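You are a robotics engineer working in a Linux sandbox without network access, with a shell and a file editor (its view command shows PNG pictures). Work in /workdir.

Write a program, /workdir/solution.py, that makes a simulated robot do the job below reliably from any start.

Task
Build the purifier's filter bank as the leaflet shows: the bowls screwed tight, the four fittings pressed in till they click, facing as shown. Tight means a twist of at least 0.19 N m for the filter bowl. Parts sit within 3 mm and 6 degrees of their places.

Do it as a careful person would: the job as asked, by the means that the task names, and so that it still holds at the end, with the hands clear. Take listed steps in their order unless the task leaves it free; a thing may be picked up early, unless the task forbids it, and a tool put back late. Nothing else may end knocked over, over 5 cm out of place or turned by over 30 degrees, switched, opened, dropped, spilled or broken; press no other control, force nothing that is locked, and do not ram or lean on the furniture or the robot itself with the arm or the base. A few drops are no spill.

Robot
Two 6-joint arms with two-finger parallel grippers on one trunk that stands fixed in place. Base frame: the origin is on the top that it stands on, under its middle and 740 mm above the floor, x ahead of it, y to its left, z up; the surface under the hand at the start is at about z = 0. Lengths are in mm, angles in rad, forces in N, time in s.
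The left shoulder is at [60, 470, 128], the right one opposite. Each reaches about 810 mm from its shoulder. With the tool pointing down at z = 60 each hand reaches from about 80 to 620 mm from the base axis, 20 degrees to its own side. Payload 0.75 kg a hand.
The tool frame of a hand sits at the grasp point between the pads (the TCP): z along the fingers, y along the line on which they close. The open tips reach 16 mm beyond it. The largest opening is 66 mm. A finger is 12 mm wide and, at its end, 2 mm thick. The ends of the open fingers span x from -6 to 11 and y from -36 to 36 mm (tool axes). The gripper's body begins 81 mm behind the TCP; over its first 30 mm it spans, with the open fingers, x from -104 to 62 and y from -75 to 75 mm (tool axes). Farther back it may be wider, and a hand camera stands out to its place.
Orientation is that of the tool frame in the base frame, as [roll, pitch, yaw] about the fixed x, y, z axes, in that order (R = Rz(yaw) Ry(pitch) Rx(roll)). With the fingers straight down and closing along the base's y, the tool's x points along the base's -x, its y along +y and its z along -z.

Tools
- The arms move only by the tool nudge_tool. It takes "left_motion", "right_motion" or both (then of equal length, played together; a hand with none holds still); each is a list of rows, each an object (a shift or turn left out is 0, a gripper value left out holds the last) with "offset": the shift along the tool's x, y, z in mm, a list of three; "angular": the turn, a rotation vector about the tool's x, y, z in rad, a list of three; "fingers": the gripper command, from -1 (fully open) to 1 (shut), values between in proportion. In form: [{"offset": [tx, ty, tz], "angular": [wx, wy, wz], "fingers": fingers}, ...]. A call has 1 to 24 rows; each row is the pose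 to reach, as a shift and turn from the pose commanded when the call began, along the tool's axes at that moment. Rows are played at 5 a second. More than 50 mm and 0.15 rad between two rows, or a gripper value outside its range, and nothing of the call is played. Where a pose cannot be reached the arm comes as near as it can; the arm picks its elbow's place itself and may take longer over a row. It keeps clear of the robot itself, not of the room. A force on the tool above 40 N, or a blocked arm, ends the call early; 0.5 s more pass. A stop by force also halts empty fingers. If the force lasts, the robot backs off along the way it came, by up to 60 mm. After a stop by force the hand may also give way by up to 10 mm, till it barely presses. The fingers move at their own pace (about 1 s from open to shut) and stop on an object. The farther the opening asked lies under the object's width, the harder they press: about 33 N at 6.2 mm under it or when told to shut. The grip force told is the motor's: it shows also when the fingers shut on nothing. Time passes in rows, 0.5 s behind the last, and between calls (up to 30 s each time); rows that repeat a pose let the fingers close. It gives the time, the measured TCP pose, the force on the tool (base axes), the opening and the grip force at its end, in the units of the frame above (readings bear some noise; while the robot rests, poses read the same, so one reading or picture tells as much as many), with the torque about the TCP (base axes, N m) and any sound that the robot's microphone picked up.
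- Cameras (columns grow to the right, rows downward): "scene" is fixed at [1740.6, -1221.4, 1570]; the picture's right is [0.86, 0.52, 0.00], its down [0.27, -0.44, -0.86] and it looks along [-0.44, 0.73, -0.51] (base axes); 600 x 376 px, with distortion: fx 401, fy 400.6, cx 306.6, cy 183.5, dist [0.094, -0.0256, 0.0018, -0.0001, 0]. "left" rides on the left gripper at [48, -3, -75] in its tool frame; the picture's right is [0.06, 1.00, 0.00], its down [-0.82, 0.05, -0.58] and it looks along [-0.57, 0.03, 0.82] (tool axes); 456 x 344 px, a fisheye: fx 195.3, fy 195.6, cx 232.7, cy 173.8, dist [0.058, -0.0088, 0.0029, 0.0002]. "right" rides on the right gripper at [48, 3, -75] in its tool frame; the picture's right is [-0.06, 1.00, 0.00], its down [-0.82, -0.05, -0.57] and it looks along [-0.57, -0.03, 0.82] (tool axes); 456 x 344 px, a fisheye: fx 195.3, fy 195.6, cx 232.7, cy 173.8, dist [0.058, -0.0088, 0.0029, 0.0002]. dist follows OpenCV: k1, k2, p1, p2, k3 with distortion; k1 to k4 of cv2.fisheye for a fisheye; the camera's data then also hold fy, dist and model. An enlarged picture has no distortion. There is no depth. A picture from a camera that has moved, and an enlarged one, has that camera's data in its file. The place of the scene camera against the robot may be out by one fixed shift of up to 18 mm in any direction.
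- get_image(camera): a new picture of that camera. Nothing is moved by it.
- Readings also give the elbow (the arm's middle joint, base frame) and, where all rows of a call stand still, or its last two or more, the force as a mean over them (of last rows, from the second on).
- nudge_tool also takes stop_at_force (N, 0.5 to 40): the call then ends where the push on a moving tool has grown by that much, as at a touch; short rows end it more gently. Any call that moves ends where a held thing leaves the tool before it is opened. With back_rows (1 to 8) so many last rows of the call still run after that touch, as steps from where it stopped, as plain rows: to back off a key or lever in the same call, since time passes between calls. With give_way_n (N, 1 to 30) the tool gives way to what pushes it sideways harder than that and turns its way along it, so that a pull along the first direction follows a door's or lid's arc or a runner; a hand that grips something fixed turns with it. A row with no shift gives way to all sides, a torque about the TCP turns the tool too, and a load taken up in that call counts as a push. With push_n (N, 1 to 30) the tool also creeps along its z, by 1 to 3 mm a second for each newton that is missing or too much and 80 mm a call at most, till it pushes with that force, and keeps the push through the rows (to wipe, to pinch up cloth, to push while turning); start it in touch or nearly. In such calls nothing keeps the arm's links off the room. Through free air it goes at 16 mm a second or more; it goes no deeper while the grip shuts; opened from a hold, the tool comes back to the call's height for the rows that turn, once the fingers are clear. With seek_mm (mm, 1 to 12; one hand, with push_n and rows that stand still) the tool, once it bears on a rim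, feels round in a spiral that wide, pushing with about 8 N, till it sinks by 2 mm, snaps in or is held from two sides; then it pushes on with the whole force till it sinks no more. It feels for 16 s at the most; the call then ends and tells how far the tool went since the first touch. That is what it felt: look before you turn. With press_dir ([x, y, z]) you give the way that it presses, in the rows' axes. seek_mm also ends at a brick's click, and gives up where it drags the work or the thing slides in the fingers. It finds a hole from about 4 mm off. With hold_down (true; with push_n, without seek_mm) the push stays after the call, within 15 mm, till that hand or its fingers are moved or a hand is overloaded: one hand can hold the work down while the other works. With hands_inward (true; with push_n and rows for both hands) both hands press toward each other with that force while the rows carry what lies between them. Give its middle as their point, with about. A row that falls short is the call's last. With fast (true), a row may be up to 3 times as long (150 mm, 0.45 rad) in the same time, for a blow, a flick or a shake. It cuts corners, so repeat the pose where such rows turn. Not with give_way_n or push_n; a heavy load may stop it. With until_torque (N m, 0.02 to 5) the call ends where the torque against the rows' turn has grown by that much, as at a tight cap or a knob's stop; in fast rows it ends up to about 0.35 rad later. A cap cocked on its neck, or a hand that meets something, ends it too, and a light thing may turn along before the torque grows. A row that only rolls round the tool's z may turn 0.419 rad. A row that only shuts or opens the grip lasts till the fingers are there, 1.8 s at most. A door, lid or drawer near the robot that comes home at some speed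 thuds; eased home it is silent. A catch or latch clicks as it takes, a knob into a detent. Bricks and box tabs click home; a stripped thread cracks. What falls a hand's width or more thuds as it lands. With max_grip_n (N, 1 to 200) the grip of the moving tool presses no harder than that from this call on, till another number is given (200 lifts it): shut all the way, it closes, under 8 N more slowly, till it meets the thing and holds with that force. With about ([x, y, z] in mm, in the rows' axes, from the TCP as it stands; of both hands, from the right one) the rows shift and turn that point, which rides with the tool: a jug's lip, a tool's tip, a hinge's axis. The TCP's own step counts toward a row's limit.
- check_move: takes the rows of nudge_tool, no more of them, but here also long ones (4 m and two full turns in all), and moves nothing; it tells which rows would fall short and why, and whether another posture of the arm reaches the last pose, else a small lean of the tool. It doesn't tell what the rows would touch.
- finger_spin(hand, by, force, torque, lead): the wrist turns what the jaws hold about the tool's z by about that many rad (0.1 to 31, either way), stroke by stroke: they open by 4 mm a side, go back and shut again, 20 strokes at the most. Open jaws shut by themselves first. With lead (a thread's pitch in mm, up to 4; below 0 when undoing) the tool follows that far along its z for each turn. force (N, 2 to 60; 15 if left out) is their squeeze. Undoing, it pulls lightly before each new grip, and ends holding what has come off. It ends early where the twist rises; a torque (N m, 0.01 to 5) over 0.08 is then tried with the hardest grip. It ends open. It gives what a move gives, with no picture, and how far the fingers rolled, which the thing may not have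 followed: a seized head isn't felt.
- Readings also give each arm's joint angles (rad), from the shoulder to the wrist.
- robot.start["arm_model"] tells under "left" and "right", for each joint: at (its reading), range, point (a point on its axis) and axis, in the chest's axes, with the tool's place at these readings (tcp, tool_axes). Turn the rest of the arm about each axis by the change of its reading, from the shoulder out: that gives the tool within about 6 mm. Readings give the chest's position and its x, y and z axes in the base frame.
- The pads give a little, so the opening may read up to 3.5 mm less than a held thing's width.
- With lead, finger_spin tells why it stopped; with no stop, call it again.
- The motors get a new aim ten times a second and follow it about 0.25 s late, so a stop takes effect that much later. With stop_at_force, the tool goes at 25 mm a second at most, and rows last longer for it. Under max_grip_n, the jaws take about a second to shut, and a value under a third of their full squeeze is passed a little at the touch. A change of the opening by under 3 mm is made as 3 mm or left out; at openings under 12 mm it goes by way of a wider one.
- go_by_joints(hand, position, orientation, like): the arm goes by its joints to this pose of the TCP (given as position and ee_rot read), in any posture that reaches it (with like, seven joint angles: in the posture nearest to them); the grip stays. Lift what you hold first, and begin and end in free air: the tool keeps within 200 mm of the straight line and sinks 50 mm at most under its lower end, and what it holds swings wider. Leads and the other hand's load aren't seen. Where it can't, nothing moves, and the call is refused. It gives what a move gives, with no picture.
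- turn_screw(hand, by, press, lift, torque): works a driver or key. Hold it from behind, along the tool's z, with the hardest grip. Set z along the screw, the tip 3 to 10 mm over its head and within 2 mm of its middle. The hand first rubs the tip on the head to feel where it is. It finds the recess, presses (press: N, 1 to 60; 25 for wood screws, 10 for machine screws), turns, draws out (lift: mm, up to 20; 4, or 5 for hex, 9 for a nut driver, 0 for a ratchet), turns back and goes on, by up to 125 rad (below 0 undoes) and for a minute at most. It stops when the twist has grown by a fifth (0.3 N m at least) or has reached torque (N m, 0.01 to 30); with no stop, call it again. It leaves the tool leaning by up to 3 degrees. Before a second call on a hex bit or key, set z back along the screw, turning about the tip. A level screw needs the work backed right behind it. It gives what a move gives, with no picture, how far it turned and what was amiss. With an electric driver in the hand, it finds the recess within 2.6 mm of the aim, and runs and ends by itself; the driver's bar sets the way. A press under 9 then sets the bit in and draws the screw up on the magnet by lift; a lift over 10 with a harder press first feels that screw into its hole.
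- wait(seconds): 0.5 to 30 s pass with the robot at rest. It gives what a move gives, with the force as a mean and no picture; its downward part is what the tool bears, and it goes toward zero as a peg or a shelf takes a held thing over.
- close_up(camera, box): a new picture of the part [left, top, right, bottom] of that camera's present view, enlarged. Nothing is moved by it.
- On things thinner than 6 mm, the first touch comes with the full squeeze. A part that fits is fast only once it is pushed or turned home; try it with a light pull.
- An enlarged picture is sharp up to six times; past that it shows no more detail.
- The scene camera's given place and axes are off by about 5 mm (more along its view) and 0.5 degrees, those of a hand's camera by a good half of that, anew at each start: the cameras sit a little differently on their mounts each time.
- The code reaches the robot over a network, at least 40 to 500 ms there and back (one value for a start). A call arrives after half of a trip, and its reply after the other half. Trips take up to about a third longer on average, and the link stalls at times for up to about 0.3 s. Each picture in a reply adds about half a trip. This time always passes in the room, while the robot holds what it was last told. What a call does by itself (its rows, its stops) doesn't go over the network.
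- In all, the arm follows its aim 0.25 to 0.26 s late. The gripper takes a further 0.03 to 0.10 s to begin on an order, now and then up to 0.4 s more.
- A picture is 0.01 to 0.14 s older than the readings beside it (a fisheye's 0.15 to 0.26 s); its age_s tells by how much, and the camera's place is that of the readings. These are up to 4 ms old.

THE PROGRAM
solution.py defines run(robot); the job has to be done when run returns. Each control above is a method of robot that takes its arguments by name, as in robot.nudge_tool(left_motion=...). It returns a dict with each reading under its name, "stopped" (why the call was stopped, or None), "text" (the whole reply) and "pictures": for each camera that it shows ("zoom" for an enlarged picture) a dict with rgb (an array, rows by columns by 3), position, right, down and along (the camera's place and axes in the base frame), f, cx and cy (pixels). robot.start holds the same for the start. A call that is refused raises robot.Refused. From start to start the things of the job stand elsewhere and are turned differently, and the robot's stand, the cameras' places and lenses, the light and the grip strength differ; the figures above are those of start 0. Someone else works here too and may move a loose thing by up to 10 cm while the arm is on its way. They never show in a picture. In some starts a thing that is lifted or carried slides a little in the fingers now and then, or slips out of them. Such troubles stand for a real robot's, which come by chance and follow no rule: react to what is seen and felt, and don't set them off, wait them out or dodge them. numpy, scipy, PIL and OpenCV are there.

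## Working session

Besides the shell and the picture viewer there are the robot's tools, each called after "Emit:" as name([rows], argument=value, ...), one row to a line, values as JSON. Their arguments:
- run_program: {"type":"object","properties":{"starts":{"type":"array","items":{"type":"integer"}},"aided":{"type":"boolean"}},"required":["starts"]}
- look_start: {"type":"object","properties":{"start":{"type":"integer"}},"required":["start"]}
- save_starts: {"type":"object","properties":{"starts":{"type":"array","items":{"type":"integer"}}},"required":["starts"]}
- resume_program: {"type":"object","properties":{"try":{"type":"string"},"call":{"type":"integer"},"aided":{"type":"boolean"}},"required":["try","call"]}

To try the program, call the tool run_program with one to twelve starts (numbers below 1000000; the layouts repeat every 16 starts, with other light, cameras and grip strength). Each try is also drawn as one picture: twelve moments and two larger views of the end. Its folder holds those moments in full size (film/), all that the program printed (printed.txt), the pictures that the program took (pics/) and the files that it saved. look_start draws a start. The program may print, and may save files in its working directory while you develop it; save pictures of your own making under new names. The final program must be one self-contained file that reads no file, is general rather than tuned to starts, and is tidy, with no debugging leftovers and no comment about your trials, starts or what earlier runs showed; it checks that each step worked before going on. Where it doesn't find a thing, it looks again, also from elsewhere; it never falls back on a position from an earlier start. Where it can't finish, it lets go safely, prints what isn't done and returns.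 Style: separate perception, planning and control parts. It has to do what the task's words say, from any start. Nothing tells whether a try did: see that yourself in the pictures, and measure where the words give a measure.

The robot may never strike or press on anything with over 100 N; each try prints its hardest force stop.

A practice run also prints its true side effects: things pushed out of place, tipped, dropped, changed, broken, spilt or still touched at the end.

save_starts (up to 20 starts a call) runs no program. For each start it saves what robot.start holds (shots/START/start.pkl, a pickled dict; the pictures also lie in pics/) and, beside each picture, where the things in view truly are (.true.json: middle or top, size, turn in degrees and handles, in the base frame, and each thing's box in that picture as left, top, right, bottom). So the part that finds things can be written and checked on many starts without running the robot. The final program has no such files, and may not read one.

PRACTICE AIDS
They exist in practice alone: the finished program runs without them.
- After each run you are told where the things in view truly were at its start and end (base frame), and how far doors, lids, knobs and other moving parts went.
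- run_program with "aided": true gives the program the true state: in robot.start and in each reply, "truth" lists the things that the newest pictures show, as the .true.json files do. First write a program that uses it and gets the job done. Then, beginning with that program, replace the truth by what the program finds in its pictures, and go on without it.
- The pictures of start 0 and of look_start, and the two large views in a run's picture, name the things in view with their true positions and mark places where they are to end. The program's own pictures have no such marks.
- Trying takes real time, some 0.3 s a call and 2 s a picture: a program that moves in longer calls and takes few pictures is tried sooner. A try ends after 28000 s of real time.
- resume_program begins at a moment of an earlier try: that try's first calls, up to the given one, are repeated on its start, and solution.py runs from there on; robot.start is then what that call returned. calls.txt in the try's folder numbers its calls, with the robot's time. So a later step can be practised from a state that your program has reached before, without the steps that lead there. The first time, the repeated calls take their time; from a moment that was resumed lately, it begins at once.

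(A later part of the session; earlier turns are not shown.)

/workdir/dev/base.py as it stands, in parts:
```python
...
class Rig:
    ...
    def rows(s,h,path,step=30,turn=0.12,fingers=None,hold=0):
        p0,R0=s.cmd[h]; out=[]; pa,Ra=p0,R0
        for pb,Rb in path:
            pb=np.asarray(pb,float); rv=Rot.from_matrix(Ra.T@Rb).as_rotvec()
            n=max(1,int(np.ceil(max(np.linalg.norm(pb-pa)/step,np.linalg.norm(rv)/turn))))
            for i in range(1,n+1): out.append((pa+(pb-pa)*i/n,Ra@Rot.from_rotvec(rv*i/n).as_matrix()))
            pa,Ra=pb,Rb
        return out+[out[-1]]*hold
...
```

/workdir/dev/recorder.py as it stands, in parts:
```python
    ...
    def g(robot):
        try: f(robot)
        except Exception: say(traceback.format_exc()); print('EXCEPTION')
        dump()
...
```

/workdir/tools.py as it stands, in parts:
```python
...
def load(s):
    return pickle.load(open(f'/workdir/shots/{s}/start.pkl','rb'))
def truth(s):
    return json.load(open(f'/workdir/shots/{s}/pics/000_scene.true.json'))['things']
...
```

```bash
cd /workdir && cat src/30_vision.py src/40_calibration.py src/50_control.py
```

```text
# ======================================================================================
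# Perception: pictures and the fitting of edges
# ======================================================================================


def camera_pose(picture):
    axes = np.array([picture["right"], picture["down"], picture["along"]], float).T
    return Pose(picture["position"], Rotation.from_matrix(axes).as_matrix())


def lens_pixels(picture, pose, points):
    """Where points appear in a camera's own, distorted picture."""
    x, y, z = pose.local(points).T
    k = picture["dist"]
    if picture["model"] == "fisheye":
        radius = np.hypot(x, y) + 1e-9
        angle = np.arctan2(radius, z)
        scale = angle * (1 + sum(k[i] * angle ** (2 * i + 2) for i in range(4))) / radius
    else:
        square = (x * x + y * y) / z ** 2
        scale = (1 + k[0] * square + k[1] * square ** 2) / z
    return np.c_[picture["cx"] + picture["f"] * x * scale, picture["cy"] + picture["fy"] * y * scale]


class View:
    """An undistorted picture and the camera's pose as well as it is known."""

    def __init__(self, picture, pose):
        self.rgb = picture["rgb"].astype(np.float32)
        self.f, self.centre = picture["f"], np.array([picture["cx"], picture["cy"]])
        self.pose = pose
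        self.clear = np.ones(self.rgb.shape[:2], np.uint8)

    def pixels(self, points):
        local = self.pose.local(points)
        return self.centre + self.f * local[..., :2] / np.maximum(local[..., 2:], 1e-3)

    def rays(self, pixels):
        flat = (np.asarray(pixels, float) - self.centre) / self.f
        return unit(flat @ self.pose.R[:, :2].T + self.pose.axis)

    def on_level(self, pixels, z):
        rays = self.rays(pixels)
        return self.pose.p + rays * (z - self.pose.p[2]) / rays[..., 2:]

    def sample(self, image, pixels):
        """An image's values at a two-dimensional array of pixels."""
        grid = np.clip(pixels, -1e4, 1e4).astype(np.float32)
        return cv2.remap(image, grid[..., 0], grid[..., 1], cv2.INTER_LINEAR, borderMode=cv2.BORDER_REPLICATE)

    def shows(self, pixels):
        """Which pixels lie in the picture and are not covered by the robot's own hand."""
        height, width = self.clear.shape
        u, v = np.moveaxis(np.clip(np.round(pixels), -1, 1e4).astype(int), -1, 0)
        inside = (u >= 3) & (u < width - 3) & (v >= 3) & (v < height - 3)
        return inside & (self.clear[np.clip(v, 0, height - 1), np.clip(u, 0, width - 1)] > 0)

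    def cover(self, corners):
        """Marks the outline of a convex thing in front of the camera as covered."""
        hull = cv2.convexHull(np.clip(self.pixels(corners), -3e4, 3e4).astype(np.int32))
        cv2.fillConvexPoly(self.clear, hull, 0)


def visible_edges(view, body, others, spacing=8.0):
    """A body's edge points in view, some pixels apart, with their directions."""
    eye = view.pose.p
    step = spacing * np.linalg.norm(body.pose.p - eye) / view.f
    points, tangents = body.shape.edges(body.pose.local(eye), step)
    keep = ~body.shape.hides(points, body.pose.local(eye), -0.25)
    points, tangents = body.pose.at(points[keep]), tangents[keep] @ body.pose.R.T
    keep = view.shows(view.pixels(points))
    for other in others:
        if other is not body:
            keep &= ~other.shape.hides(other.pose.local(points), other.pose.local(eye), 0.6)
    return points[keep], tangents[keep]


def edge_normals(view, points, tangents):
    along = unit(view.pixels(points + 0.05 * tangents) - view.pixels(points))
    return np.c_[along[:, 1], -along[:, 0]]


def nearest_edges(view, pixels, normals, reach):
    """For each pixel: how far along its normal the likeliest edge lies, and if one does."""
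    steps = np.arange(-reach - 3, reach + 4)
    line = pixels[:, None] + steps[None, :, None] * normals[:, None]
    sideways = normals[:, None, ::-1] * [-1, 1]
    profile = np.mean([view.sample(view.rgb, line + k * sideways) for k in range(-2, 3)], axis=0)
    slope = np.linalg.norm(gaussian_filter1d(profile, 1.0, axis=1, order=1), axis=2) / np.sqrt(3)
    before, middle, after = slope[:, :-2], slope[:, 1:-1], slope[:, 2:]
    peak = (middle > before) & (middle >= after) & (middle > 1.8) & (np.abs(steps[1:-1]) <= reach)
    score = peak * np.sqrt(middle) * np.exp(-2.0 * (steps[1:-1] / reach) ** 2)
    best = (np.arange(len(pixels)), score.argmax(1))
    fraction = 0.5 * (before[best] - after[best]) / (before[best] - 2 * middle[best] + after[best] - 1e-9)
    return steps[1:-1][best[1]] + np.clip(fraction, -1, 1), score[best] > 0


@dataclass
class Fit:
    """How well a body's edges were found: their number in view, the share that was met,
    and the information that they give on the body's pose."""

    count: int = 0
    share: float = 0.0
    information: np.ndarray = field(default_factory=lambda: np.zeros((6, 6)))


def fit_body(view, body, others=(), reaches=(10, 6, 4, 3), prior=None):
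    """Moves a body, within its spread about a prior pose, till its edges lie on the picture's."""
    prior = prior or body.pose
    weights = np.linalg.lstsq(body.spread, prior.twist_to(body.pose), rcond=None)[0]
    fit = Fit()
    for reach in reaches:
        points, tangents = visible_edges(view, body, others)
        if len(points) < 8:
            return Fit()
        normals = edge_normals(view, points, tangents)
        offsets, found = nearest_edges(view, view.pixels(points), normals, reach)
        local = view.pose.local(points)
        slope = np.c_[normals, -(normals * local[:, :2]).sum(1) / local[:, 2]] * view.f / local[:, 2:]
        slope = slope @ view.pose.R.T
        jacobian = np.c_[slope, np.cross(points - body.pose.p, slope)]
        design, change = jacobian @ body.spread, np.zeros(len(weights))
        for scale in np.geomspace(reach / 2, max(0.5, reach / 8), 6):
            trust = found / (1 + ((offsets - design @ change) / scale) ** 2) / 1.5 ** 2
            normal = design.T @ (trust[:, None] * design) + np.eye(len(weights))
            change = np.linalg.solve(normal, design.T @ (trust * offsets) - weights)
        weights = weights + change
        body.pose = prior.twisted(body.spread @ weights)
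        met = found & (np.abs(offsets - design @ change) < 1.0)
        fit = Fit(len(points), float(met.mean()), jacobian.T @ (trust[:, None] * jacobian))
    return fit


# --------------------------------------------------------------------------------------
# Finding the head
# --------------------------------------------------------------------------------------

HEAD_AREA = np.array([[240, -330], [760, 330]])


def plan_view(view, area, z, step=1.0):
    """The picture laid flat on a level plane (rows along x), and where it shows that plane."""
    x, y = np.meshgrid(*(np.arange(low, high, step) for low, high in area.T), indexing="ij")
    pixels = view.pixels(np.stack([x, y, np.full(x.shape, z)], axis=-1))
    return view.sample(cv2.GaussianBlur(view.rgb, (0, 0), 0.8), pixels), view.shows(pixels)


def ring_response(slopes, radius, width):
    """For each cell: how much brighter it gets outward across a ring round that cell."""
    half = int(radius + 3 * width + 1)
    x, y = np.mgrid[-half:half + 1, -half:half + 1]
    distance = np.hypot(x, y) + 1e-6
    ring = np.exp(-0.5 * ((distance - radius) / width) ** 2)
    ring /= ring.sum() * distance
    return sum(cv2.filter2D(slope, -1, (ring * d).astype(np.float32)) for slope, d in zip(slopes, (x, y)))


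def head_marks(view):
    """The middles of the collars and ports in the head's frame, and their pixels."""
    flat, shown = plan_view(view, HEAD_AREA, COLLAR_TOP - 1)
    slopes = np.gradient(cv2.GaussianBlur(np.log(flat.min(2) + 30), (0, 0), 1))
    slopes = [slope * shown / (np.hypot(*slopes) + 0.015) for slope in slopes]
    white = cv2.blur(((flat.min(2) > 0.7 * flat.max(2)) & (flat.min(2) > 70)).astype(np.float32), (15, 15))
    scales = (0.92, 1.0, 1.08)
    collars = white * np.max([ring_response(slopes, 26.5 * s, 1.3) - 0.5 * ring_response(slopes, 34 * s, 1.3)
                              for s in scales], axis=0)
    holes = white * np.clip(ring_response(slopes, 5, 1), 0, 1)
    marks = np.array([(*xy, COLLAR_TOP) for xy in SOCKETS] + [(*xy, PORT_TOP) for xy in PORTS])
    maps = [collars] * 3 + [holes] * 4
    slack = [np.pad(maximum_filter(m, 13), 160) for m in (collars, holes)]
    rows, columns = collars.shape
    best = (-1.0, None)
    for yaw in np.arange(-40, 41, 2) * DEG:
        for scale in scales:
            cells = np.round(scale * marks @ turn(Z * yaw).T)[:, :2].astype(int) + 160
            total = sum(slack[i >= 3][x:x + rows:2, y:y + columns:2] for i, (x, y) in enumerate(cells))
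            if total.max() > best[0]:
                best = (total.max(), cells - 160 + 2 * np.array(np.unravel_index(total.argmax(), total.shape)))
    found = []
    for mark, response, cell in zip(marks, maps, best[1]):
        corner = np.maximum(cell - 6, 0)
        patch = response[corner[0]:corner[0] + 13, corner[1]:corner[1] + 13]
        if patch.size and patch.max() > 0.3:
            xy = HEAD_AREA[0] + corner + np.unravel_index(patch.argmax(), patch.shape)
            found.append((mark, view.pixels(np.r_[xy, COLLAR_TOP - 1])))
    return found


def find_head(view, others=()):
    """Searches a picture for the head. Gives its body and the fit, or None."""
    found = head_marks(view)
    if len(found) < 5:
        return None
    marks, pixels = (np.array(part) for part in zip(*found))
    flat = view.on_level(pixels, COLLAR_TOP - 1)
    a, b = ((p - p.mean(0))[:, :2] @ [1, 1j] for p in (marks, flat))
    axes = turn(Z * np.angle((b * a.conj()).sum()))
    guess = Pose((flat.mean(0) - axes @ marks.mean(0)) * [1, 1, 0], axes)
    sigmas = np.array([20, 20, 15, 0.08, 0.08, 0.08])
    solved = least_squares(lambda w: np.r_[(view.pixels(guess.twisted(w * sigmas).at(marks)) - pixels).ravel(), 2 * w],
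                           np.zeros(6), loss="soft_l1", f_scale=2)
    body = Body(HEAD, guess.twisted(solved.x * sigmas), np.diag(sigmas / 2))
    return body, fit_body(view, body, others, (8, 6, 4, 3, 3))
# --------------------------------------------------------------------------------------
# Calibration: where a hand and its camera truly are
# --------------------------------------------------------------------------------------


class ArmModel:
    """Turns an arm's readings into true poses. Its errors are an offset of each joint, a sag
    of shoulder and elbow that grows with the reach, and a shift and turn of the camera."""

    SIGMAS = np.r_[[0.035, 0.015, 0.015, 0.07, 0.03, 0.05], [0.006, 0.004], [3.5] * 3, [0.008] * 3]

    def __init__(self, kinematics, mount):
        self.kinematics, self.nominal_mount = kinematics, mount
        self.errors = np.zeros(len(self.SIGMAS))

    def offsets(self, q):
        forearm = np.sin(q[1] + q[2])
        load = np.array([0, np.sin(q[1] + 0.2) + forearm - 1.5, forearm - 1, 0, 0, 0])
        return self.errors[:6] + load * np.r_[0, self.errors[6:8], 0, 0, 0]

    def tool(self, q):
        """The tool's true pose at these readings."""
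        return self.kinematics.forward(q + self.offsets(q))

    def readings(self, tool):
        """The readings at which the tool truly has this pose."""
        q = self.kinematics.inverse(tool)
        return q - self.offsets(q)

    @property
    def mount(self):
        return self.nominal_mount.twisted(self.errors[8:])

    def readings_of(self, picture):
        return self.kinematics.inverse(camera_pose(picture) @ self.nominal_mount.inverse())


@dataclass
class Sighting:
    """The head as one hand's camera saw it: its pose in the camera's frame, with the square
    root of the information on that pose."""

    model: ArmModel
    q: np.ndarray
    seen: Pose
    weight: np.ndarray

    @classmethod
    def of(cls, model, q, view, body, fit):
        floor = np.diag(np.r_[[0.25] * 3, [0.0015] * 3] ** 2)
        covariance = np.linalg.inv(fit.information + 1e-6 * np.eye(6)) + floor
        weight = np.linalg.cholesky(np.linalg.inv(covariance)).T
        return cls(model, q, view.pose.inverse() @ body.pose, weight)

    def residual(self, head):
        return self.weight @ head.twist_to(self.model.tool(self.q) @ self.model.mount @ self.seen)


def calibrate(models, sightings, head):
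    """Sets the arms' errors so that all sightings agree on one head that stands on the table.
    Gives that head's pose and each sighting's misfit."""
    count = len(ArmModel.SIGMAS)

    def apply(weights):
        for i, model in enumerate(models):
            model.errors = weights[3 + i * count:3 + (i + 1) * count] * ArmModel.SIGMAS
        return upright([*weights[:2], 0], weights[2] / 200)

    def residuals(weights):
        pose = apply(weights)
        misfits = [sighting.residual(pose) for sighting in sightings]
        return np.concatenate([m / (1 + m @ m / 40) ** 0.35 for m in misfits] + [weights[3:]])

    start = np.concatenate([head.p[:2], [head.yaw * 200]] + [m.errors / ArmModel.SIGMAS for m in models])
    head = apply(least_squares(residuals, start, max_nfev=25, ftol=1e-4).x)
    return head, [float(np.linalg.norm(sighting.residual(head))) for sighting in sightings]
# ======================================================================================
# Control
# ======================================================================================

FULL_OPENING = 66.0


class Trouble(Exception):
    """A step did not work out."""


class Stopped(Trouble):
    """A move was cut short."""


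class Link:
    """The calls to the robot, and its latest readings."""

    def __init__(self, robot):
        self.robot, self.readings = robot, robot.start

    def call(self, name, **arguments):
        try:
            reply = getattr(self.robot, name)(**arguments)
        except self.robot.Refused as refusal:
            raise Trouble(f"the robot refused {name}: {refusal}") from None
        if "left_position" in reply:
            self.readings = reply
        return reply

    def close_up(self, camera, pose, points, border):
        """An enlarged picture that takes in these points and some pixels round them."""
        lens = self.robot.start["pictures"][camera]
        size = np.array(lens["rgb"].shape[1::-1])
        pixels = np.clip(lens_pixels(lens, pose, points), 0, size)
        low, high = pixels.min(0) - border, pixels.max(0) + border
        grow = np.maximum(76 - (high - low), 0) / 2
        box = np.r_[np.maximum(low - grow, 0), np.minimum(high + grow, size)]
        return self.call("close_up", camera=camera, box=[int(round(b)) for b in box])["pictures"]["zoom"]


class Arm:
    """Moves one hand along true poses.

    A soft joint rests off its aim by a sag that wanders slowly, and trails it by a friction
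    band in the way that it moves. Both are added to the aims, and the sag is learnt anew after
    each move through free air."""

    SAG = np.array([0.0, 0.022, 0.007, 0.0, 0.001, 0.0])
    BAND = np.array([0.002, 0.019, 0.005, 0.0015, 0.003, 0.002])
    STIFFNESS = np.array([170.0, 190.0, 150.0, 40.0, 45.0, 15.0])
    ROW_MM, ROW_RAD, ROWS_A_CALL = 46.0, 0.14, 24

    def __init__(self, link, side):
        self.link, self.side = link, side
        start = link.robot.start
        self.kinematics = Kinematics(np.add(start["chest position"], start["arm_model"][side]["point"][1]))
        self.model = ArmModel(self.kinematics, self.read_pose().inverse() @ camera_pose(start["pictures"][side]))
        self.sag = self.SAG.copy()
        self.commanded = self.read_pose()

    # -- readings ------------------------------------------------------------------------

    def reading(self, name):
        return self.link.readings[f"{self.side}_{name}"]

    def read_pose(self):
        return Pose(self.reading("position"), Rotation.from_euler("xyz", self.reading("ee_rot")).as_matrix())

    @property
    def q(self):
        return self.kinematics.inverse(self.read_pose())

    @property
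    def tool(self):
        return self.model.tool(self.q)

    @property
    def opening(self):
        return self.reading("grip_width")

    def look(self, points, border=12):
        """A close view of some points from this hand's camera."""
        picture = self.link.close_up(self.side, self.tool @ self.model.mount, np.atleast_2d(points), border)
        q = self.model.readings_of(picture)
        view = View(picture, self.model.tool(q) @ self.model.mount)
        view.q, view.tool = q, self.model.tool(q)
        for side in (-1, 1):
            sections = [finger_section(z + 1.5, self.opening, side, 1.5) for z in FINGER[:-1, 0]]
            for pair in zip(sections, sections[1:]):
                view.cover(view.tool.at(np.vstack(pair)))
        return view

    # -- moves ---------------------------------------------------------------------------

    def travel(self, tool):
        """Goes to a pose by the joints, which also makes the commanded pose known."""
        self.commanded = self.kinematics.forward(self.model.readings(tool) - self.sag)
        self.link.call("go_by_joints", hand=self.side, position=self.commanded.p.tolist(),
                       orientation=Rotation.from_matrix(self.commanded.R).as_euler("xyz").tolist())

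    def send(self, poses, opening=None, **options):
        """Sends commanded poses as rows."""
        fingers = {} if opening is None else {"fingers": float(np.clip(1 - 2 * opening / FULL_OPENING, -1, 1))}
        for first in range(0, len(poses), self.ROWS_A_CALL):
            batch = poses[first:first + self.ROWS_A_CALL]
            steps = [self.commanded.inverse() @ pose for pose in batch]
            rows = [{"offset": s.p.tolist(), "angular": turn_vector(s.R).tolist(), **fingers} for s in steps]
            reply = self.link.call("nudge_tool", **{f"{self.side}_motion": rows}, **options)
            self.commanded = batch[-1]
            if reply["stopped"]:
                raise Stopped(reply["stopped"])

    def play(self, aims, opening=None, **options):
        """Sends joint aims, in rows that are short enough."""
        poses, last = [], self.commanded
        for aim in aims:
            pose = self.kinematics.forward(aim)
            twist = last.twist_to(pose)
            count = int(max(np.linalg.norm(twist[:3]) / self.ROW_MM, np.linalg.norm(twist[3:]) / self.ROW_RAD)) + 1
            poses += [last.twisted(twist * (i + 1) / count) for i in range(count)]
            last = pose
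        self.send(poses, opening, **options)

    def follow(self, path, rest=1, opening=None, free=True):
        """Goes through joint readings, one a row."""
        aims, anchor, way = [], self.q, np.zeros(6)
        for q in path:
            moving = np.abs(q - anchor) > 0.0012
            way = np.where(moving, np.sign(q - anchor), way)
            anchor = np.where(moving, q, anchor)
            aims.append(q - self.sag + way * self.BAND)
        self.play(aims + aims[-1:] * rest, opening)
        if free:
            self.sag = self.SAG + np.clip(self.sag + 0.6 * (self.q - path[-1]) - self.SAG, -0.012, 0.012)

    def move(self, *poses, speed=150.0, **options):
        """Takes the tool along straight lines through these poses."""
        path, last = [], self.tool
        for pose in poses:
            twist = last.twist_to(pose)
            count = int(max(np.linalg.norm(twist[:3]), 300 * np.linalg.norm(twist[3:])) / (0.2 * speed)) + 1
            path += [self.model.readings(last.twisted(twist * (i + 1) / count)) for i in range(count)]
            last = pose
        self.follow(path, **options)

    def settle(self, tool, point, tolerance, tries=3):
        """Corrects the hand till a point that it carries lies near enough to where this pose puts it."""
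        for _ in range(tries):
            error = self.tool.at(tool.local(point)) - point
            if np.linalg.norm(error) < tolerance:
                return
            self.move(tool)

    def give(self, q, point, force):
        """How far the joints' aims must lie beyond their readings for a point of the hand to press."""
        return self.kinematics.jacobian(q, point)[:3].T @ force / 1000 / self.STIFFNESS

    def grip(self, opening, rows=1, **options):
        self.send([self.commanded] * rows, opening, **options)
```

```bash
cd /workdir && cat dev/showv.py dev/recorder.py dev/sf.py; python3 - <<'E'
import pickle
d=pickle.load(open('runs/010_start0/log.pkl','rb')) if False else None
E
ls runs/010_start0/pics | grep png | tr '\n' ' '
```

```text
"""showv.py run cols scale i j k... : mosaic of logged views -> view/a.png"""
import sys,pickle,cv2,numpy as np
sys.path.insert(0,'/workdir')
from tools import *
d=pickle.load(open(f'/workdir/runs/{sys.argv[1]}/log.pkl','rb')); cols=int(sys.argv[2]); sc=float(sys.argv[3]); ims=[]
idx=[]
for a in sys.argv[4:]:
    if ':' in a: s,e=a.split(':'); idx+=list(range(int(s),min(int(e or 9999),len(d['views']))))
    else: idx.append(int(a))
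for k in idx:
    v=d['views'][k]; i=v['rgb'].copy()
    if sc!=1: i=cv2.resize(i,None,fx=sc,fy=sc,interpolation=cv2.INTER_AREA if sc<1 else cv2.INTER_CUBIC)
    cv2.putText(i,f"{k} {v['side'][0]} c{v['call']}",(3,14),0,0.5,(255,0,255),1); ims.append(i)
save('a.png',mosaic(ims,cols))
import pickle, time, traceback
np.set_printoptions(suppress=True,linewidth=200,precision=2)
LOG=[]; OUT=open('out.txt','w'); ARMS=[]; VIEWS=[]; T0=time.time()
def say(*a):
    print(f'[{len(LOG)}]',*a,file=OUT,flush=True)
_call=Link.call
def _logged(self,name,**k):
    t=time.time(); r=_call(self,name,**k)
    LOG.append((name,k,{a:b for a,b in r.items() if a!='pictures'},{a.side:(a.commanded.p,a.commanded.R) for a in ARMS},time.time()-t))
    if r.get('stopped'): say('STOPPED',name,r['stopped'])
    extra=[l for l in r['text'].split('\n') if not l.startswith(('time','left_','right_','chest','left joints','right joints','taken')) and 'times; it has' not in l]
    if extra: say('TEXT',extra)
    return r
Link.call=_logged
_init=Arm.__init__
def _init2(self,*a,**k): _init(self,*a,**k); ARMS.append(self)
Arm.__init__=_init2
_look=Arm.look
def _look2(self,*a,**k):
    v=_look(self,*a,**k)
    VIEWS.append(dict(call=len(LOG),side=self.side,rgb=v.rgb.astype(np.uint8),f=v.f,cx=v.centre[0],cy=v.centre[1],p=v.pose.p,R=v.pose.R,q=v.q,tool=(self.model.tool(v.q).p,self.model.tool(v.q).R),opening=self.opening,truth=LOG[-1][2].get('truth')))
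    v.index=len(VIEWS)-1
    return v
Arm.look=_look2
def dump():
    pickle.dump(dict(log=LOG,views=VIEWS,errors={a.side:a.model.errors for a in ARMS},mounts={a.side:(a.model.nominal_mount.p,a.model.nominal_mount.R) for a in ARMS}),open('log.pkl','wb'))
    say('real time',round(time.time()-T0),'cpu',round(time.process_time()),'pictures',len(VIEWS))
def tr(r,name): return [t for t in r['truth'] if t['name']==name]
def recorded(f):
    def g(robot):
        try: f(robot)
        except Exception: say(traceback.format_exc()); print('EXCEPTION')
        dump()
    return g
"""offline shape fitting"""
import sys,pickle,cv2,numpy as np
sys.path[:0]=['/workdir','/workdir/dev']
from lib import *
from tools import save,mosaic
np.set_printoptions(suppress=True,linewidth=200,precision=2)
def loadrun(r): return pickle.load(open(f'/workdir/runs/{r}/log.pkl','rb'))
def mkview(d):
    v=View(d,Pose(d['p'],d['R'])); v.q=d['q']; v.tool=Pose(*d['tool']); v.opening=d['opening']; v.side=d['side']; return v
def overlay(v,bodies,sc=2,spacing=5,col=(255,0,255),others=None,img=None):
    im=cv2.resize(v.rgb.astype(np.uint8),None,fx=sc,fy=sc,interpolation=cv2.INTER_CUBIC) if img is None else img
    for b in bodies:
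        p,t=visible_edges(v,b,bodies if others is None else others,spacing)
        for u in v.pixels(p): cv2.circle(im,tuple(np.round((u+.5)*sc-.5).astype(int)),1,col,-1)
    return im
def shapefit(views,make,params,free,reaches=(14,10,6,4,3,3),sig=0.5):
    """make(params)->(Shape,Pose). free: names. each view gets a small camera shift."""
    params=dict(params); base=[v.pose for v in views]; off=np.zeros((len(views),3))
    def pts(par,k,o,step):
        s,pose=make(par); v=views[k]; eye=pose.local(base[k].p+o)
        return s,pose,eye
    for reach in reaches:
        J=[];r=[];F=[]
        for k,v in enumerate(views):
            v.pose=base[k].shifted(off[k])
            s,pose=make(params); eye=pose.local(v.pose.p)
            step=4*np.linalg.norm(pose.p-v.pose.p)/v.f
            P,T=s.edges(eye,step); keep=~s.hides(P,eye,-0.25); W=pose.at(P); keep&=v.shows(v.pixels(W))
            N=edge_normals(v,W,T@pose.R.T); px=v.pixels(W)
            o,found=nearest_edges(v,px,N,reach)
            cols=[]
            for n in free:
                for h in (1e-3,-1e-3,1e-5):
                    s2,p2=make({**params,n:params[n]+h}); P2,_=s2.edges(p2.local(v.pose.p),step)
                    if len(P2)==len(P): break
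                cols.append(((v.pixels(p2.at(P2))-px)*N).sum(1)/h)
            for kk in range(len(views)):
                for a in np.eye(3):
                    cols.append(((v.pixels(W-a*1e-3)-px)*N).sum(1)/1e-3*(kk==k))
            J.append(np.array(cols).T[keep]); r.append(o[keep]); F.append(found[keep])
        J=np.vstack(J); r=np.concatenate(r); F=np.concatenate(F)
        prior=np.r_[[1/3.**2]*len(free),[1/sig**2]*off.size]; cur=np.r_[np.zeros(len(free)),off.ravel()]
        dx=np.zeros(J.shape[1])
        for sc in np.geomspace(reach/2,max(.5,reach/8),8):
            w=F/(1+((r-J@dx)/sc)**2)
            H=J.T@(w[:,None]*J)+np.diag(prior); dx=np.linalg.solve(H,J.T@(w*r)-prior*cur)
        for n,d in zip(free,dx): params[n]+=d
        off+=dx[len(free):].reshape(-1,3)
    sd=np.sqrt(np.diag(np.linalg.inv(H)))
    for k,v in enumerate(views): v.pose=base[k].shifted(off[k])
    print(' '.join(f'{n}={params[n]:.2f}({s:.2f})' for n,s in zip(free,sd)),'share',round(float((F&(abs(r-J@dx)<1)).mean()),2),'off',off.ravel())
    return params
def tri(views,pix):
    A=np.zeros((3,3));b=np.zeros(3)
    for v,u in zip(views,pix):
        d=v.rays(np.array(u,float)); M=np.eye(3)-np.outer(d,d); A+=M; b+=M@v.pose.p
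    p=np.linalg.solve(A,b); return p
000_left.png 000_right.png 000_scene.png 005_zoom.png 007_zoom.png 009_zoom.png 012_zoom.png 015_zoom.png 017_zoom.png 021_zoom.png 024_zoom.png 026_zoom.png 029_zoom.png 031_zoom.png 034_zoom.png 038_zoom.png 048_zoom.png 063_zoom.png 064_left.png 067_zoom.png 079_zoom.png 107_zoom.png 108_left.png 112_zoom.png 124_zoom.png 142_zoom.png 144_right.png 146_zoom.png 157_zoom.png 176_zoom.png 177_right.png 180_zoom.png 190_zoom.png 199_zoom.png 214_right.png 224_right.png 235_right.png 245_right.png 255_right.png 266_right.png 277_right.png 288_zoom.png 289_right.png 292_zoom.png 301_zoom.png 329_zoom.png 330_left.png 332_zoom.png 341_zoom.png 
```

```bash
cd /workdir && python3 dev/showv.py 010_start0 4 0.8 12:24 && cp view/a.png view/a1.png && python3 dev/showv.py 010_start0 4 0.8 24:33
```

```text
(no output)
```

View /workdir/view/a1.png

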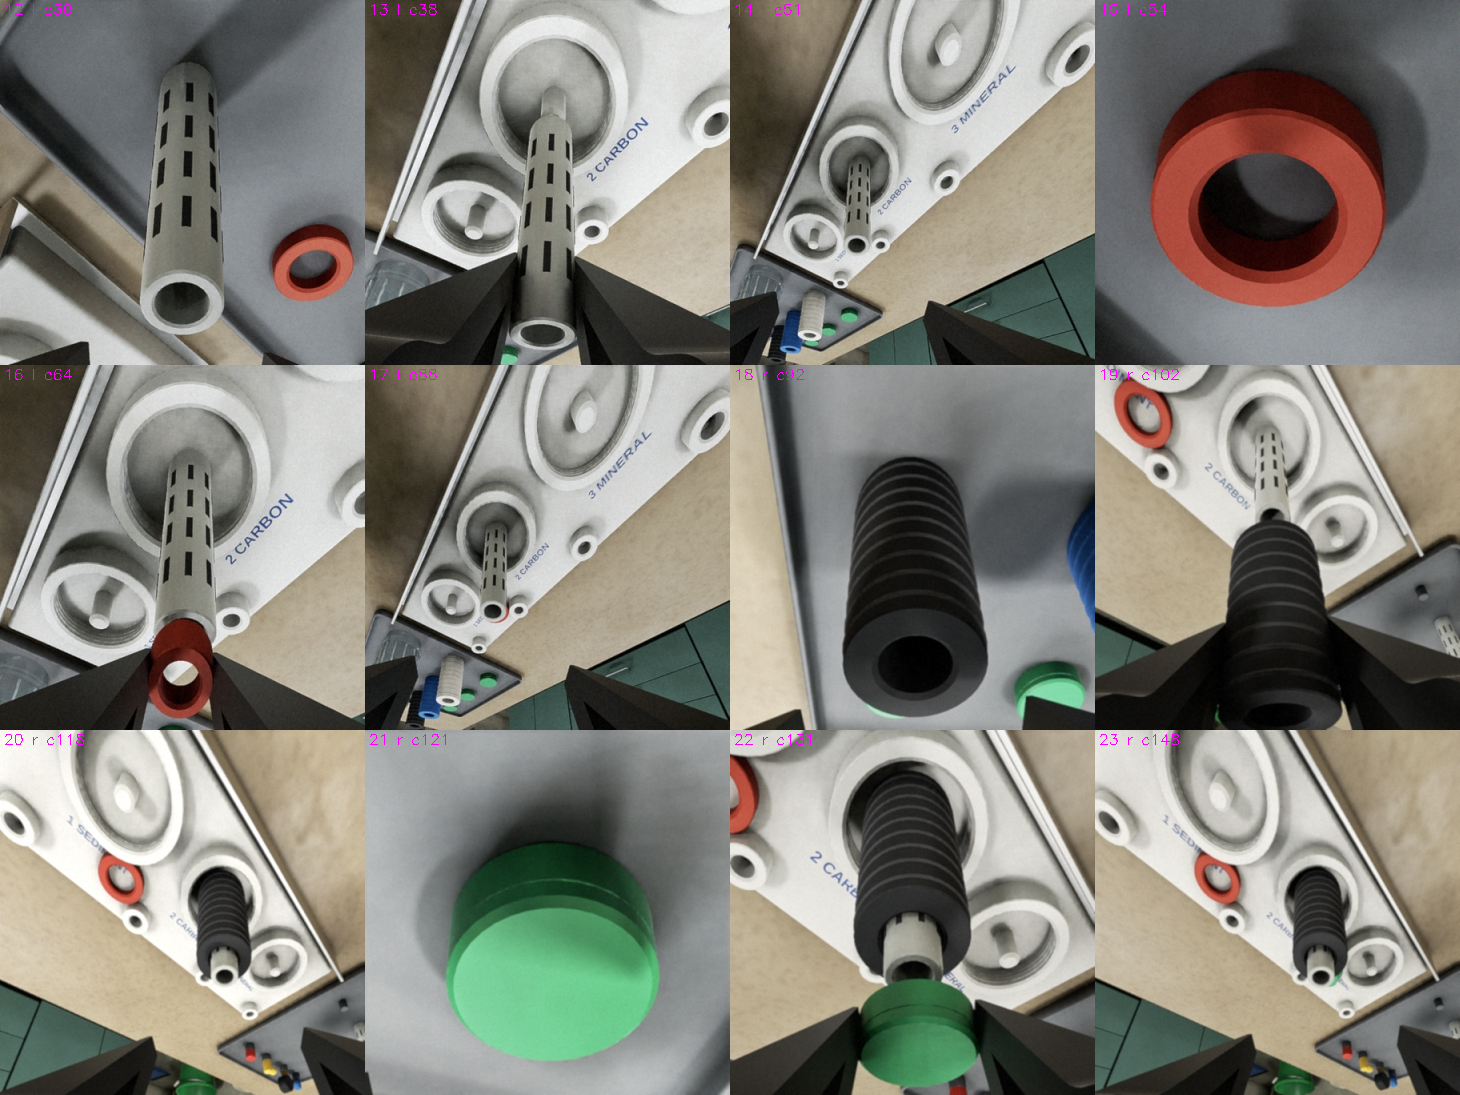

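View /workdir/view/a.png

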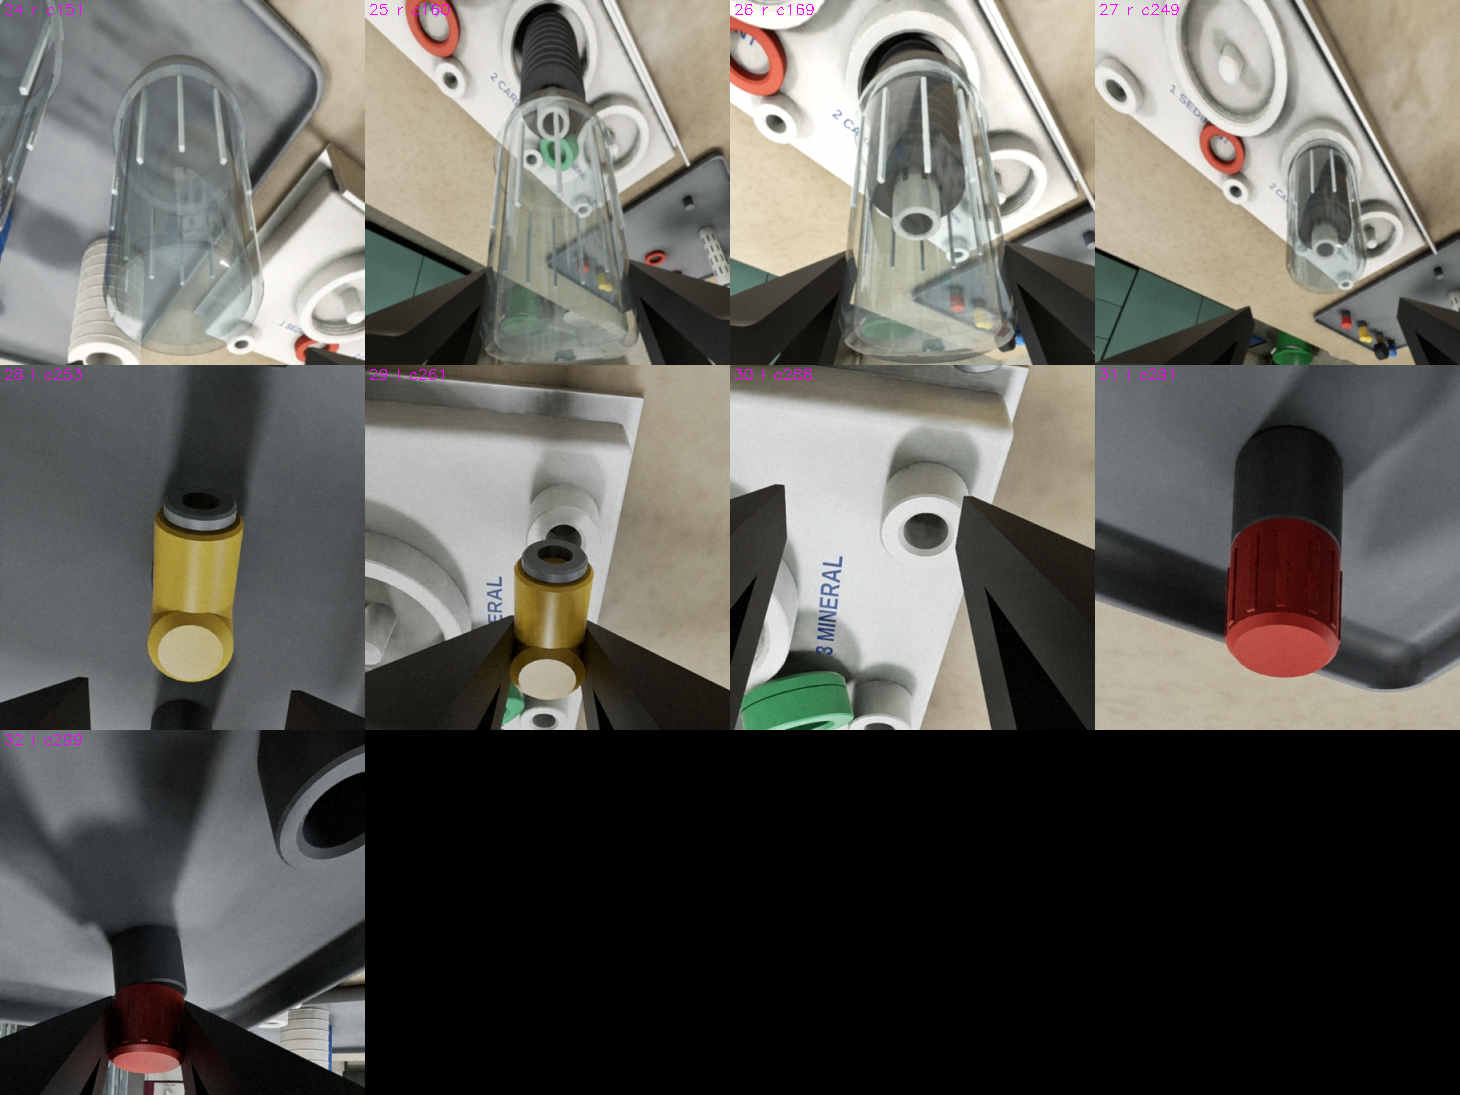

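```bash
cd /workdir && python3 - <<'E'
import pickle,numpy as np
d=pickle.load(open('runs/010_start0/log.pkl','rb'))
L=d['log']; t0=0; rows=[]
for n,k,r,c,dt in L:
    t=r.get('time',t0); nr=len(k.get('left_motion',k.get('right_motion',[])))
    rows.append((n,nr,t-t0,dt)); t0=t
import collections
for n in set(r[0] for r in rows):
    a=np.array([r[1:] for r in rows if r[0]==n]); print(n,len(a),a.sum(0).round(1),a.mean(0).round(2))
a=np.array([r[1:] for r in rows if r[0]=='nudge_tool'])
print(np.linalg.lstsq(np.c_[np.ones(len(a)),a[:,0]],a[:,1:],rcond=None)[0])
print(L[40][2]['text'])
print({k:v for k,v in L[40][2].items() if k not in('text','truth')})
E
python3 dev/showv.py 010_start0 2 1.6 25 30; ls start0/pics view | head -40
```

```text
close_up 33 [ 0.   0.  36.9] [0.   0.   1.12]
nudge_tool 274 [1354.   480.4 1188.4] [4.94 1.75 4.34]
go_by_joints 2 [0.  3.7 4.3] [0.   1.85 2.15]
get_image 13 [ 0.   0.  12.2] [0.   0.   0.93]
[[0.70178247 3.46302377]
 [0.21278553 0.17687558]]
time: 71.0
left_position: [401.4, -33.3, 141.6]
left_ee_rot: [-3.068, 0.415, 2.173]
left_wrist_force: [-1.9, 2.3, 0.5]
left_ft_torque: [0.07, 0.0, 0.0]
left_grip_width: 16.4
left_finger_force: 33.0
left_joint angles: [0.948, 0.646, 0.0, 0.951, 0.091, 1.133, -0.058]
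left_elbow: [193.2, 285.1, 332.0]
right_position: [340.5, -339.6, 281.8]
right_ee_rot: [3.128, 0.169, -2.779]
right_wrist_force: [2.1, 0.9, 0.4]
right_ft_torque: [-0.02, -0.03, 0.02]
right_grip_width: 66.1
right_finger_force: 0.1
right_joint angles: [0.433, -0.264, 0.0, 1.682, 0.003, 1.555, 0.068]
right_elbow: [41.1, -478.9, 433.0]
left joints allow a turn about the tool's z of: [2.967, -2.967]
chest position: [0.1, 0.1, 127.9]
chest axes: [[1.0, 0.0, 0.0], [0.0, 1.0, 0.0], [0.0, 0.0, 1.0]]
{'stopped': None, 'time': 71.0, 'left_position': [401.4, -33.3, 141.6], 'left_ee_rot': [-3.068, 0.415, 2.173], 'left_wrist_force': [-1.9, 2.3, 0.5], 'left_ft_torque': [0.07, 0.0, 0.0], 'left_grip_width': 16.4, 'left_finger_force': 33.0, 'left_joint angles': [0.948, 0.646, 0.0, 0.951, 0.091, 1.133, -0.058], 'left_elbow': [193.2, 285.1, 332.0], 'right_position': [340.5, -339.6, 281.8], 'right_ee_rot': [3.128, 0.169, -2.779], 'right_wrist_force': [2.1, 0.9, 0.4], 'right_ft_torque': [-0.02, -0.03, 0.02], 'right_grip_width': 66.1, 'right_finger_force': 0.1, 'right_joint angles': [0.433, -0.264, 0.0, 1.682, 0.003, 1.555, 0.068], 'right_elbow': [41.1, -478.9, 433.0], "left joints allow a turn about the tool's z of": [2.967, -2.967], 'chest position': [0.1, 0.1, 127.9], 'chest axes': [[1.0, 0.0, 0.0], [0.0, 1.0, 0.0], [0.0, 0.0, 1.0]]}
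start0/pics:
000_left.json
000_left.png
000_right.json
000_right.png
000_scene.json
000_scene.png

view:
006_start0.png
006_start2.png
a.png
a1.png
b.png
l0.png
r0.png
s0.png
```

View /workdir/view/a.png

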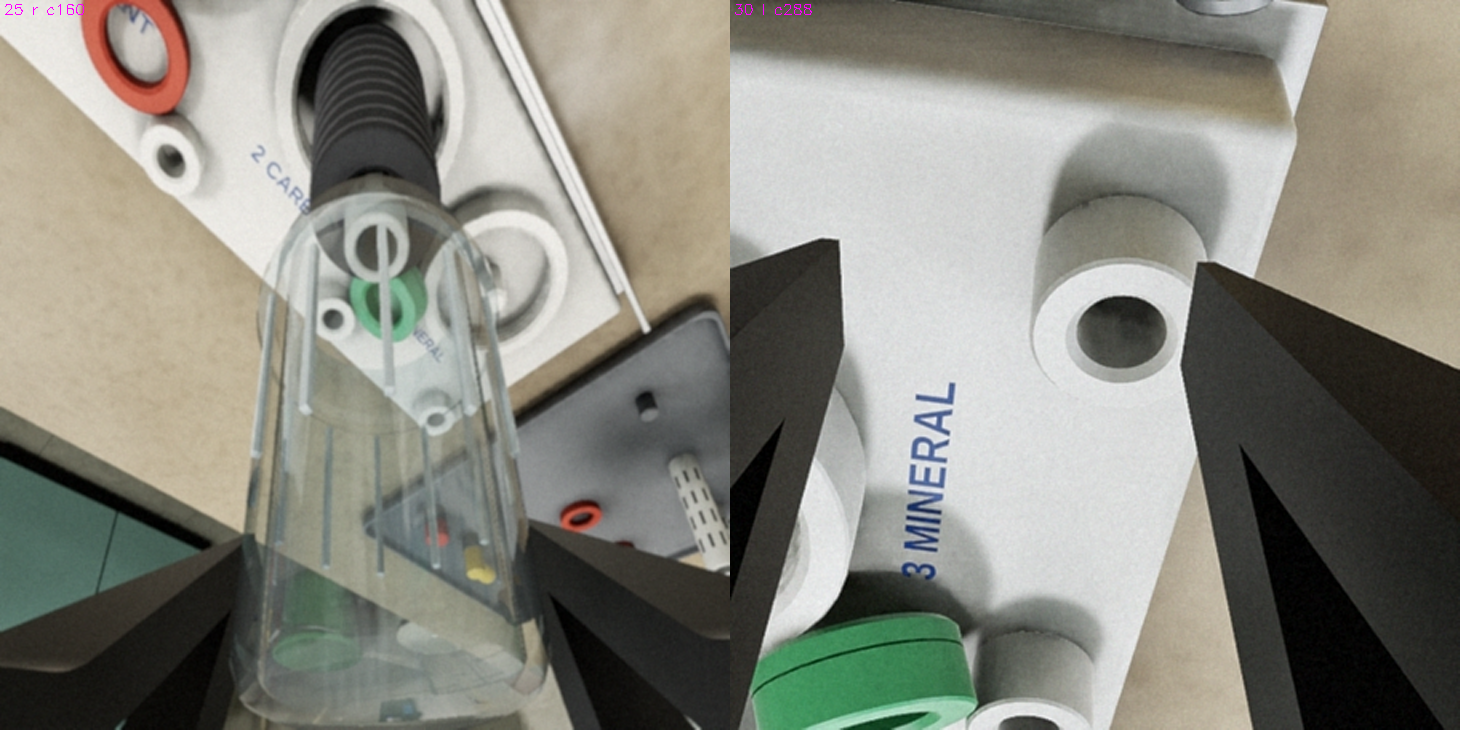

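```bash
cd /workdir && python3 - <<'E'
import pickle,numpy as np
d=pickle.load(open('runs/010_start0/log.pkl','rb'))
L=d['log']; t0=0; rows=[]
for i,(n,k,r,c,dt) in enumerate(L):
    t=r.get('time',t0)
    if n=='nudge_tool': rows.append((i,t-t0,dt))
    t0=t
a=np.array(rows)
for s in range(0,322,20):
    m=(a[:,0]>=s)&(a[:,0]<s+20); print(s,a[m,1].sum().round(),a[m,2].sum().round(),end=' | ')
E
```

```text
0 33.0 33.0 | 20 33.0 48.0 | 40 26.0 68.0 | 60 25.0 60.0 | 80 34.0 56.0 | 100 27.0 52.0 | 120 26.0 81.0 | 140 28.0 64.0 | 160 25.0 63.0 | 180 36.0 96.0 | 200 39.0 95.0 | 220 36.0 91.0 | 240 32.0 49.0 | 260 24.0 56.0 | 280 30.0 106.0 | 300 25.0 153.0 | 320 2.0 17.0 | 
```

```bash
cd /workdir && cat tools.py | head -40; python3 - <<'E'
import sys; sys.path.insert(0,'.')
from tools import *
import json,glob
for s in range(16):
    T=truth(s) if False else None
E
ls shots/0 shots/0/pics; head -c 900 shots/0/pics/*left.true.json
```

```text
import pickle, json, numpy as np, cv2
def load(s):
    return pickle.load(open(f'/workdir/shots/{s}/start.pkl','rb'))
def truth(s):
    return json.load(open(f'/workdir/shots/{s}/pics/000_scene.true.json'))['things']
def save(name,rgb,scale=1):
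    if scale!=1: rgb=cv2.resize(rgb,None,fx=scale,fy=scale,interpolation=cv2.INTER_CUBIC)
    cv2.imwrite('/workdir/view/'+name,cv2.cvtColor(rgb,cv2.COLOR_RGB2BGR))
def proj(c,P):
    P=np.atleast_2d(np.asarray(P,float))-c['position']
    x,y,z=P@c['right'],P@c['down'],P@c['along']
    m=c.get('model'); fy=c.get('fy',c['f'])
    if m=='fisheye':
        r=np.hypot(x,y)+1e-12; t=np.arctan2(r,z); k=c['dist']
        td=t*(1+k[0]*t**2+k[1]*t**4+k[2]*t**6+k[3]*t**8)
        return np.c_[c['cx']+c['f']*td*x/r,c['cy']+fy*td*y/r]
    x,y=x/z,y/z
    if m=='radial':
        k1,k2,p1,p2,k3=c['dist']; r2=x*x+y*y; s=1+k1*r2+k2*r2**2+k3*r2**3
        x,y=x*s+2*p1*x*y+p2*(r2+2*x*x),y*s+p1*(r2+2*y*y)+2*p2*x*y
    return np.c_[c['cx']+c['f']*x,c['cy']+fy*y]
def mosaic(ims,cols,size=None):
    if size: ims=[cv2.resize(i,size,interpolation=cv2.INTER_AREA if i.shape[1]>size[0] else cv2.INTER_CUBIC) for i in ims]
    h=max(i.shape[0] for i in ims); w=max(i.shape[1] for i in ims)
    rows=(len(ims)+cols-1)//cols
    out=np.zeros((rows*h,cols*w,3),np.uint8)
    for k,i in enumerate(ims):
        out[k//cols*h:k//cols*h+i.shape[0],k%cols*w:k%cols*w+i.shape[1]]=i
    return out
shots/0:
pics
start.pkl

shots/0/pics:
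000_left.json
000_left.png
000_left.true.json
000_right.json
000_right.png
000_right.true.json
000_scene.json
000_scene.png
000_scene.true.json
{"time_s": 0.0, "things": [{"name": "filter head", "centre": [419.0, -38.0, 24.0], "size": [300.0, 132.0, 47.0], "yaw": 91.0, "tilt": 0, "foot_top_z": [0.0, 47.0], "box": [58, 62, 289, 166]}, {"name": "core tube", "centre": [366.0, 185.0, 52.0], "size": [18.0, 18.0, 96.0], "yaw": 92.0, "tilt": 0, "foot_top_z": [4.0, 100.0], "box": [315, 93, 361, 134]}, {"name": "rubber seal", "centre": [446.0, 188.0, 9.0], "size": [32.0, 32.0, 9.0], "yaw": 92.0, "tilt": 0, "foot_top_z": [4.0, 13.0], "box": [301, 135, 319, 147]}, {"name": "sediment cartridge", "centre": [472.0, -255.0, 44.0], "size": [38.0, 38.0, 79.0], "yaw": 90.0, "tilt": 0, "foot_top_z": [4.0, 83.0], "box": [34, 134, 77, 176]}, {"name": "end cap", "centre": [550.0, -415.0, 11.0], "size": [34.0, 34.0, 14.0], "yaw": 90.0, "tilt": 0, "foot_top_z": [4.0, 18.0], "box": [24, 166, 37, 176]}, {"name": "core tube", "centre": [363.0, 265.0, 52.0
```

```bash
cd /workdir && python3 - <<'E'
import sys; sys.path.insert(0,'.')
from tools import *
for s in range(16):
    T=truth(s); g=lambda n:[(int(t['centre'][0]),int(t['centre'][1])) for t in T if n in t['name']]
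    h=[t for t in T if 'head' in t['name']][0]
    print(s,'head',h['centre'][:2],h['yaw'],'tubes',g('tube'),'bowls',g('bowl'),[t['yaw'] for t in T if 'bowl' in t['name'] and t['tilt']>30],'caps',g('cap'))
E
```

```text
0 head [419.0, -38.0] 91.0 tubes [(366, 185), (363, 265), (361, 345)] bowls [(398, -527), (385, -335), (385, -255)] [58.0] caps [(550, -415), (550, -335), (550, -255)]
1 head [511.0, 25.0] 94.0 tubes [(404, 249), (406, 329), (408, 409)] bowls [(542, -488), (430, -286), (431, -206)] [48.0] caps [(594, -368), (595, -288), (596, -208)]
2 head [524.0, 23.0] 89.0 tubes [(409, 269), (419, 349), (429, 428)] bowls [(435, -365), (435, -285), (435, -205)] [] caps [(600, -365), (600, -285), (600, -205)]
3 head [461.0, -33.0] 89.0 tubes [(417, 189), (417, 269), (416, 349)] bowls [(442, -431), (435, -335), (435, -255)] [] caps [(600, -415), (600, -335), (600, -255)]
4 head [404.0, -33.0] 83.0 tubes [(362, 201), (363, 281), (365, 361)] bowls [(347, -513), (385, -335), (385, -255)] [-147.0] caps [(550, -415), (550, -335), (550, -255)]
5 head [461.0, -27.0] 101.0 tubes [(435, 218), (441, 298), (447, 378)] bowls [(452, -431), (435, -335), (435, -255)] [] caps [(600, -415), (600, -335), (600, -255)]
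6 head [485.0, 16.0] 84.0 tubes [(424, 267), (433, 346), (443, 426)] bowls [(421, -382), (419, -302), (418, -222)] [] caps [(585, -379), (584, -299), (582, -219)]
7 head [501.0, 13.0] 95.0 tubes [(440, 251), (437, 331), (433, 410)] bowls [(378, -523), (435, -285), (435, -205)] [-110.0] caps [(600, -365), (600, -285), (600, -205)]
8 head [452.0, -30.0] 95.0 tubes [(441, 200), (446, 279), (450, 359)] bowls [(461, -520), (435, -335), (435, -255)] [22.0] caps [(600, -335), (600, -255)]
9 head [534.0, 19.0] 94.0 tubes [(454, 252), (450, 332), (447, 412)] bowls [(482, -506), (435, -285), (435, -205)] [-176.0] caps [(600, -365), (600, -285), (600, -205)]
10 head [453.0, 23.0] 88.0 tubes [(423, 260), (425, 340), (427, 420)] bowls [(458, -489), (435, -285), (435, -205)] [-169.0] caps [(600, -365), (600, -285), (600, -205)]
11 head [454.0, 20.0] 88.0 tubes [(364, 262), (370, 341), (376, 421)] bowls [(425, -488), (385, -285), (385, -205)] [-179.0] caps [(550, -365), (550, -285), (550, -205)]
12 head [448.0, 16.0] 93.0 tubes [(423, 268), (430, 348), (436, 428)] bowls [(458, -475), (435, -285), (435, -205)] [-39.0] caps [(600, -365), (600, -285), (600, -205)]
13 head [513.0, 20.0] 80.0 tubes [(439, 260), (446, 340), (454, 420)] bowls [(458, -458), (435, -285), (435, -205)] [179.0] caps [(600, -365), (600, -285), (600, -205)]
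14 head [404.0, -28.0] 92.0 tubes [(359, 208), (360, 288), (361, 368)] bowls [(425, -516), (385, -335), (385, -255)] [-29.0] caps [(550, -415), (550, -335), (550, -255)]
15 head [443.0, 27.0] 93.0 tubes [(440, 261), (435, 341), (430, 420)] bowls [(447, -482), (426, -309), (424, -229)] [-135.0] caps [(593, -384), (591, -304), (589, -224)]
```

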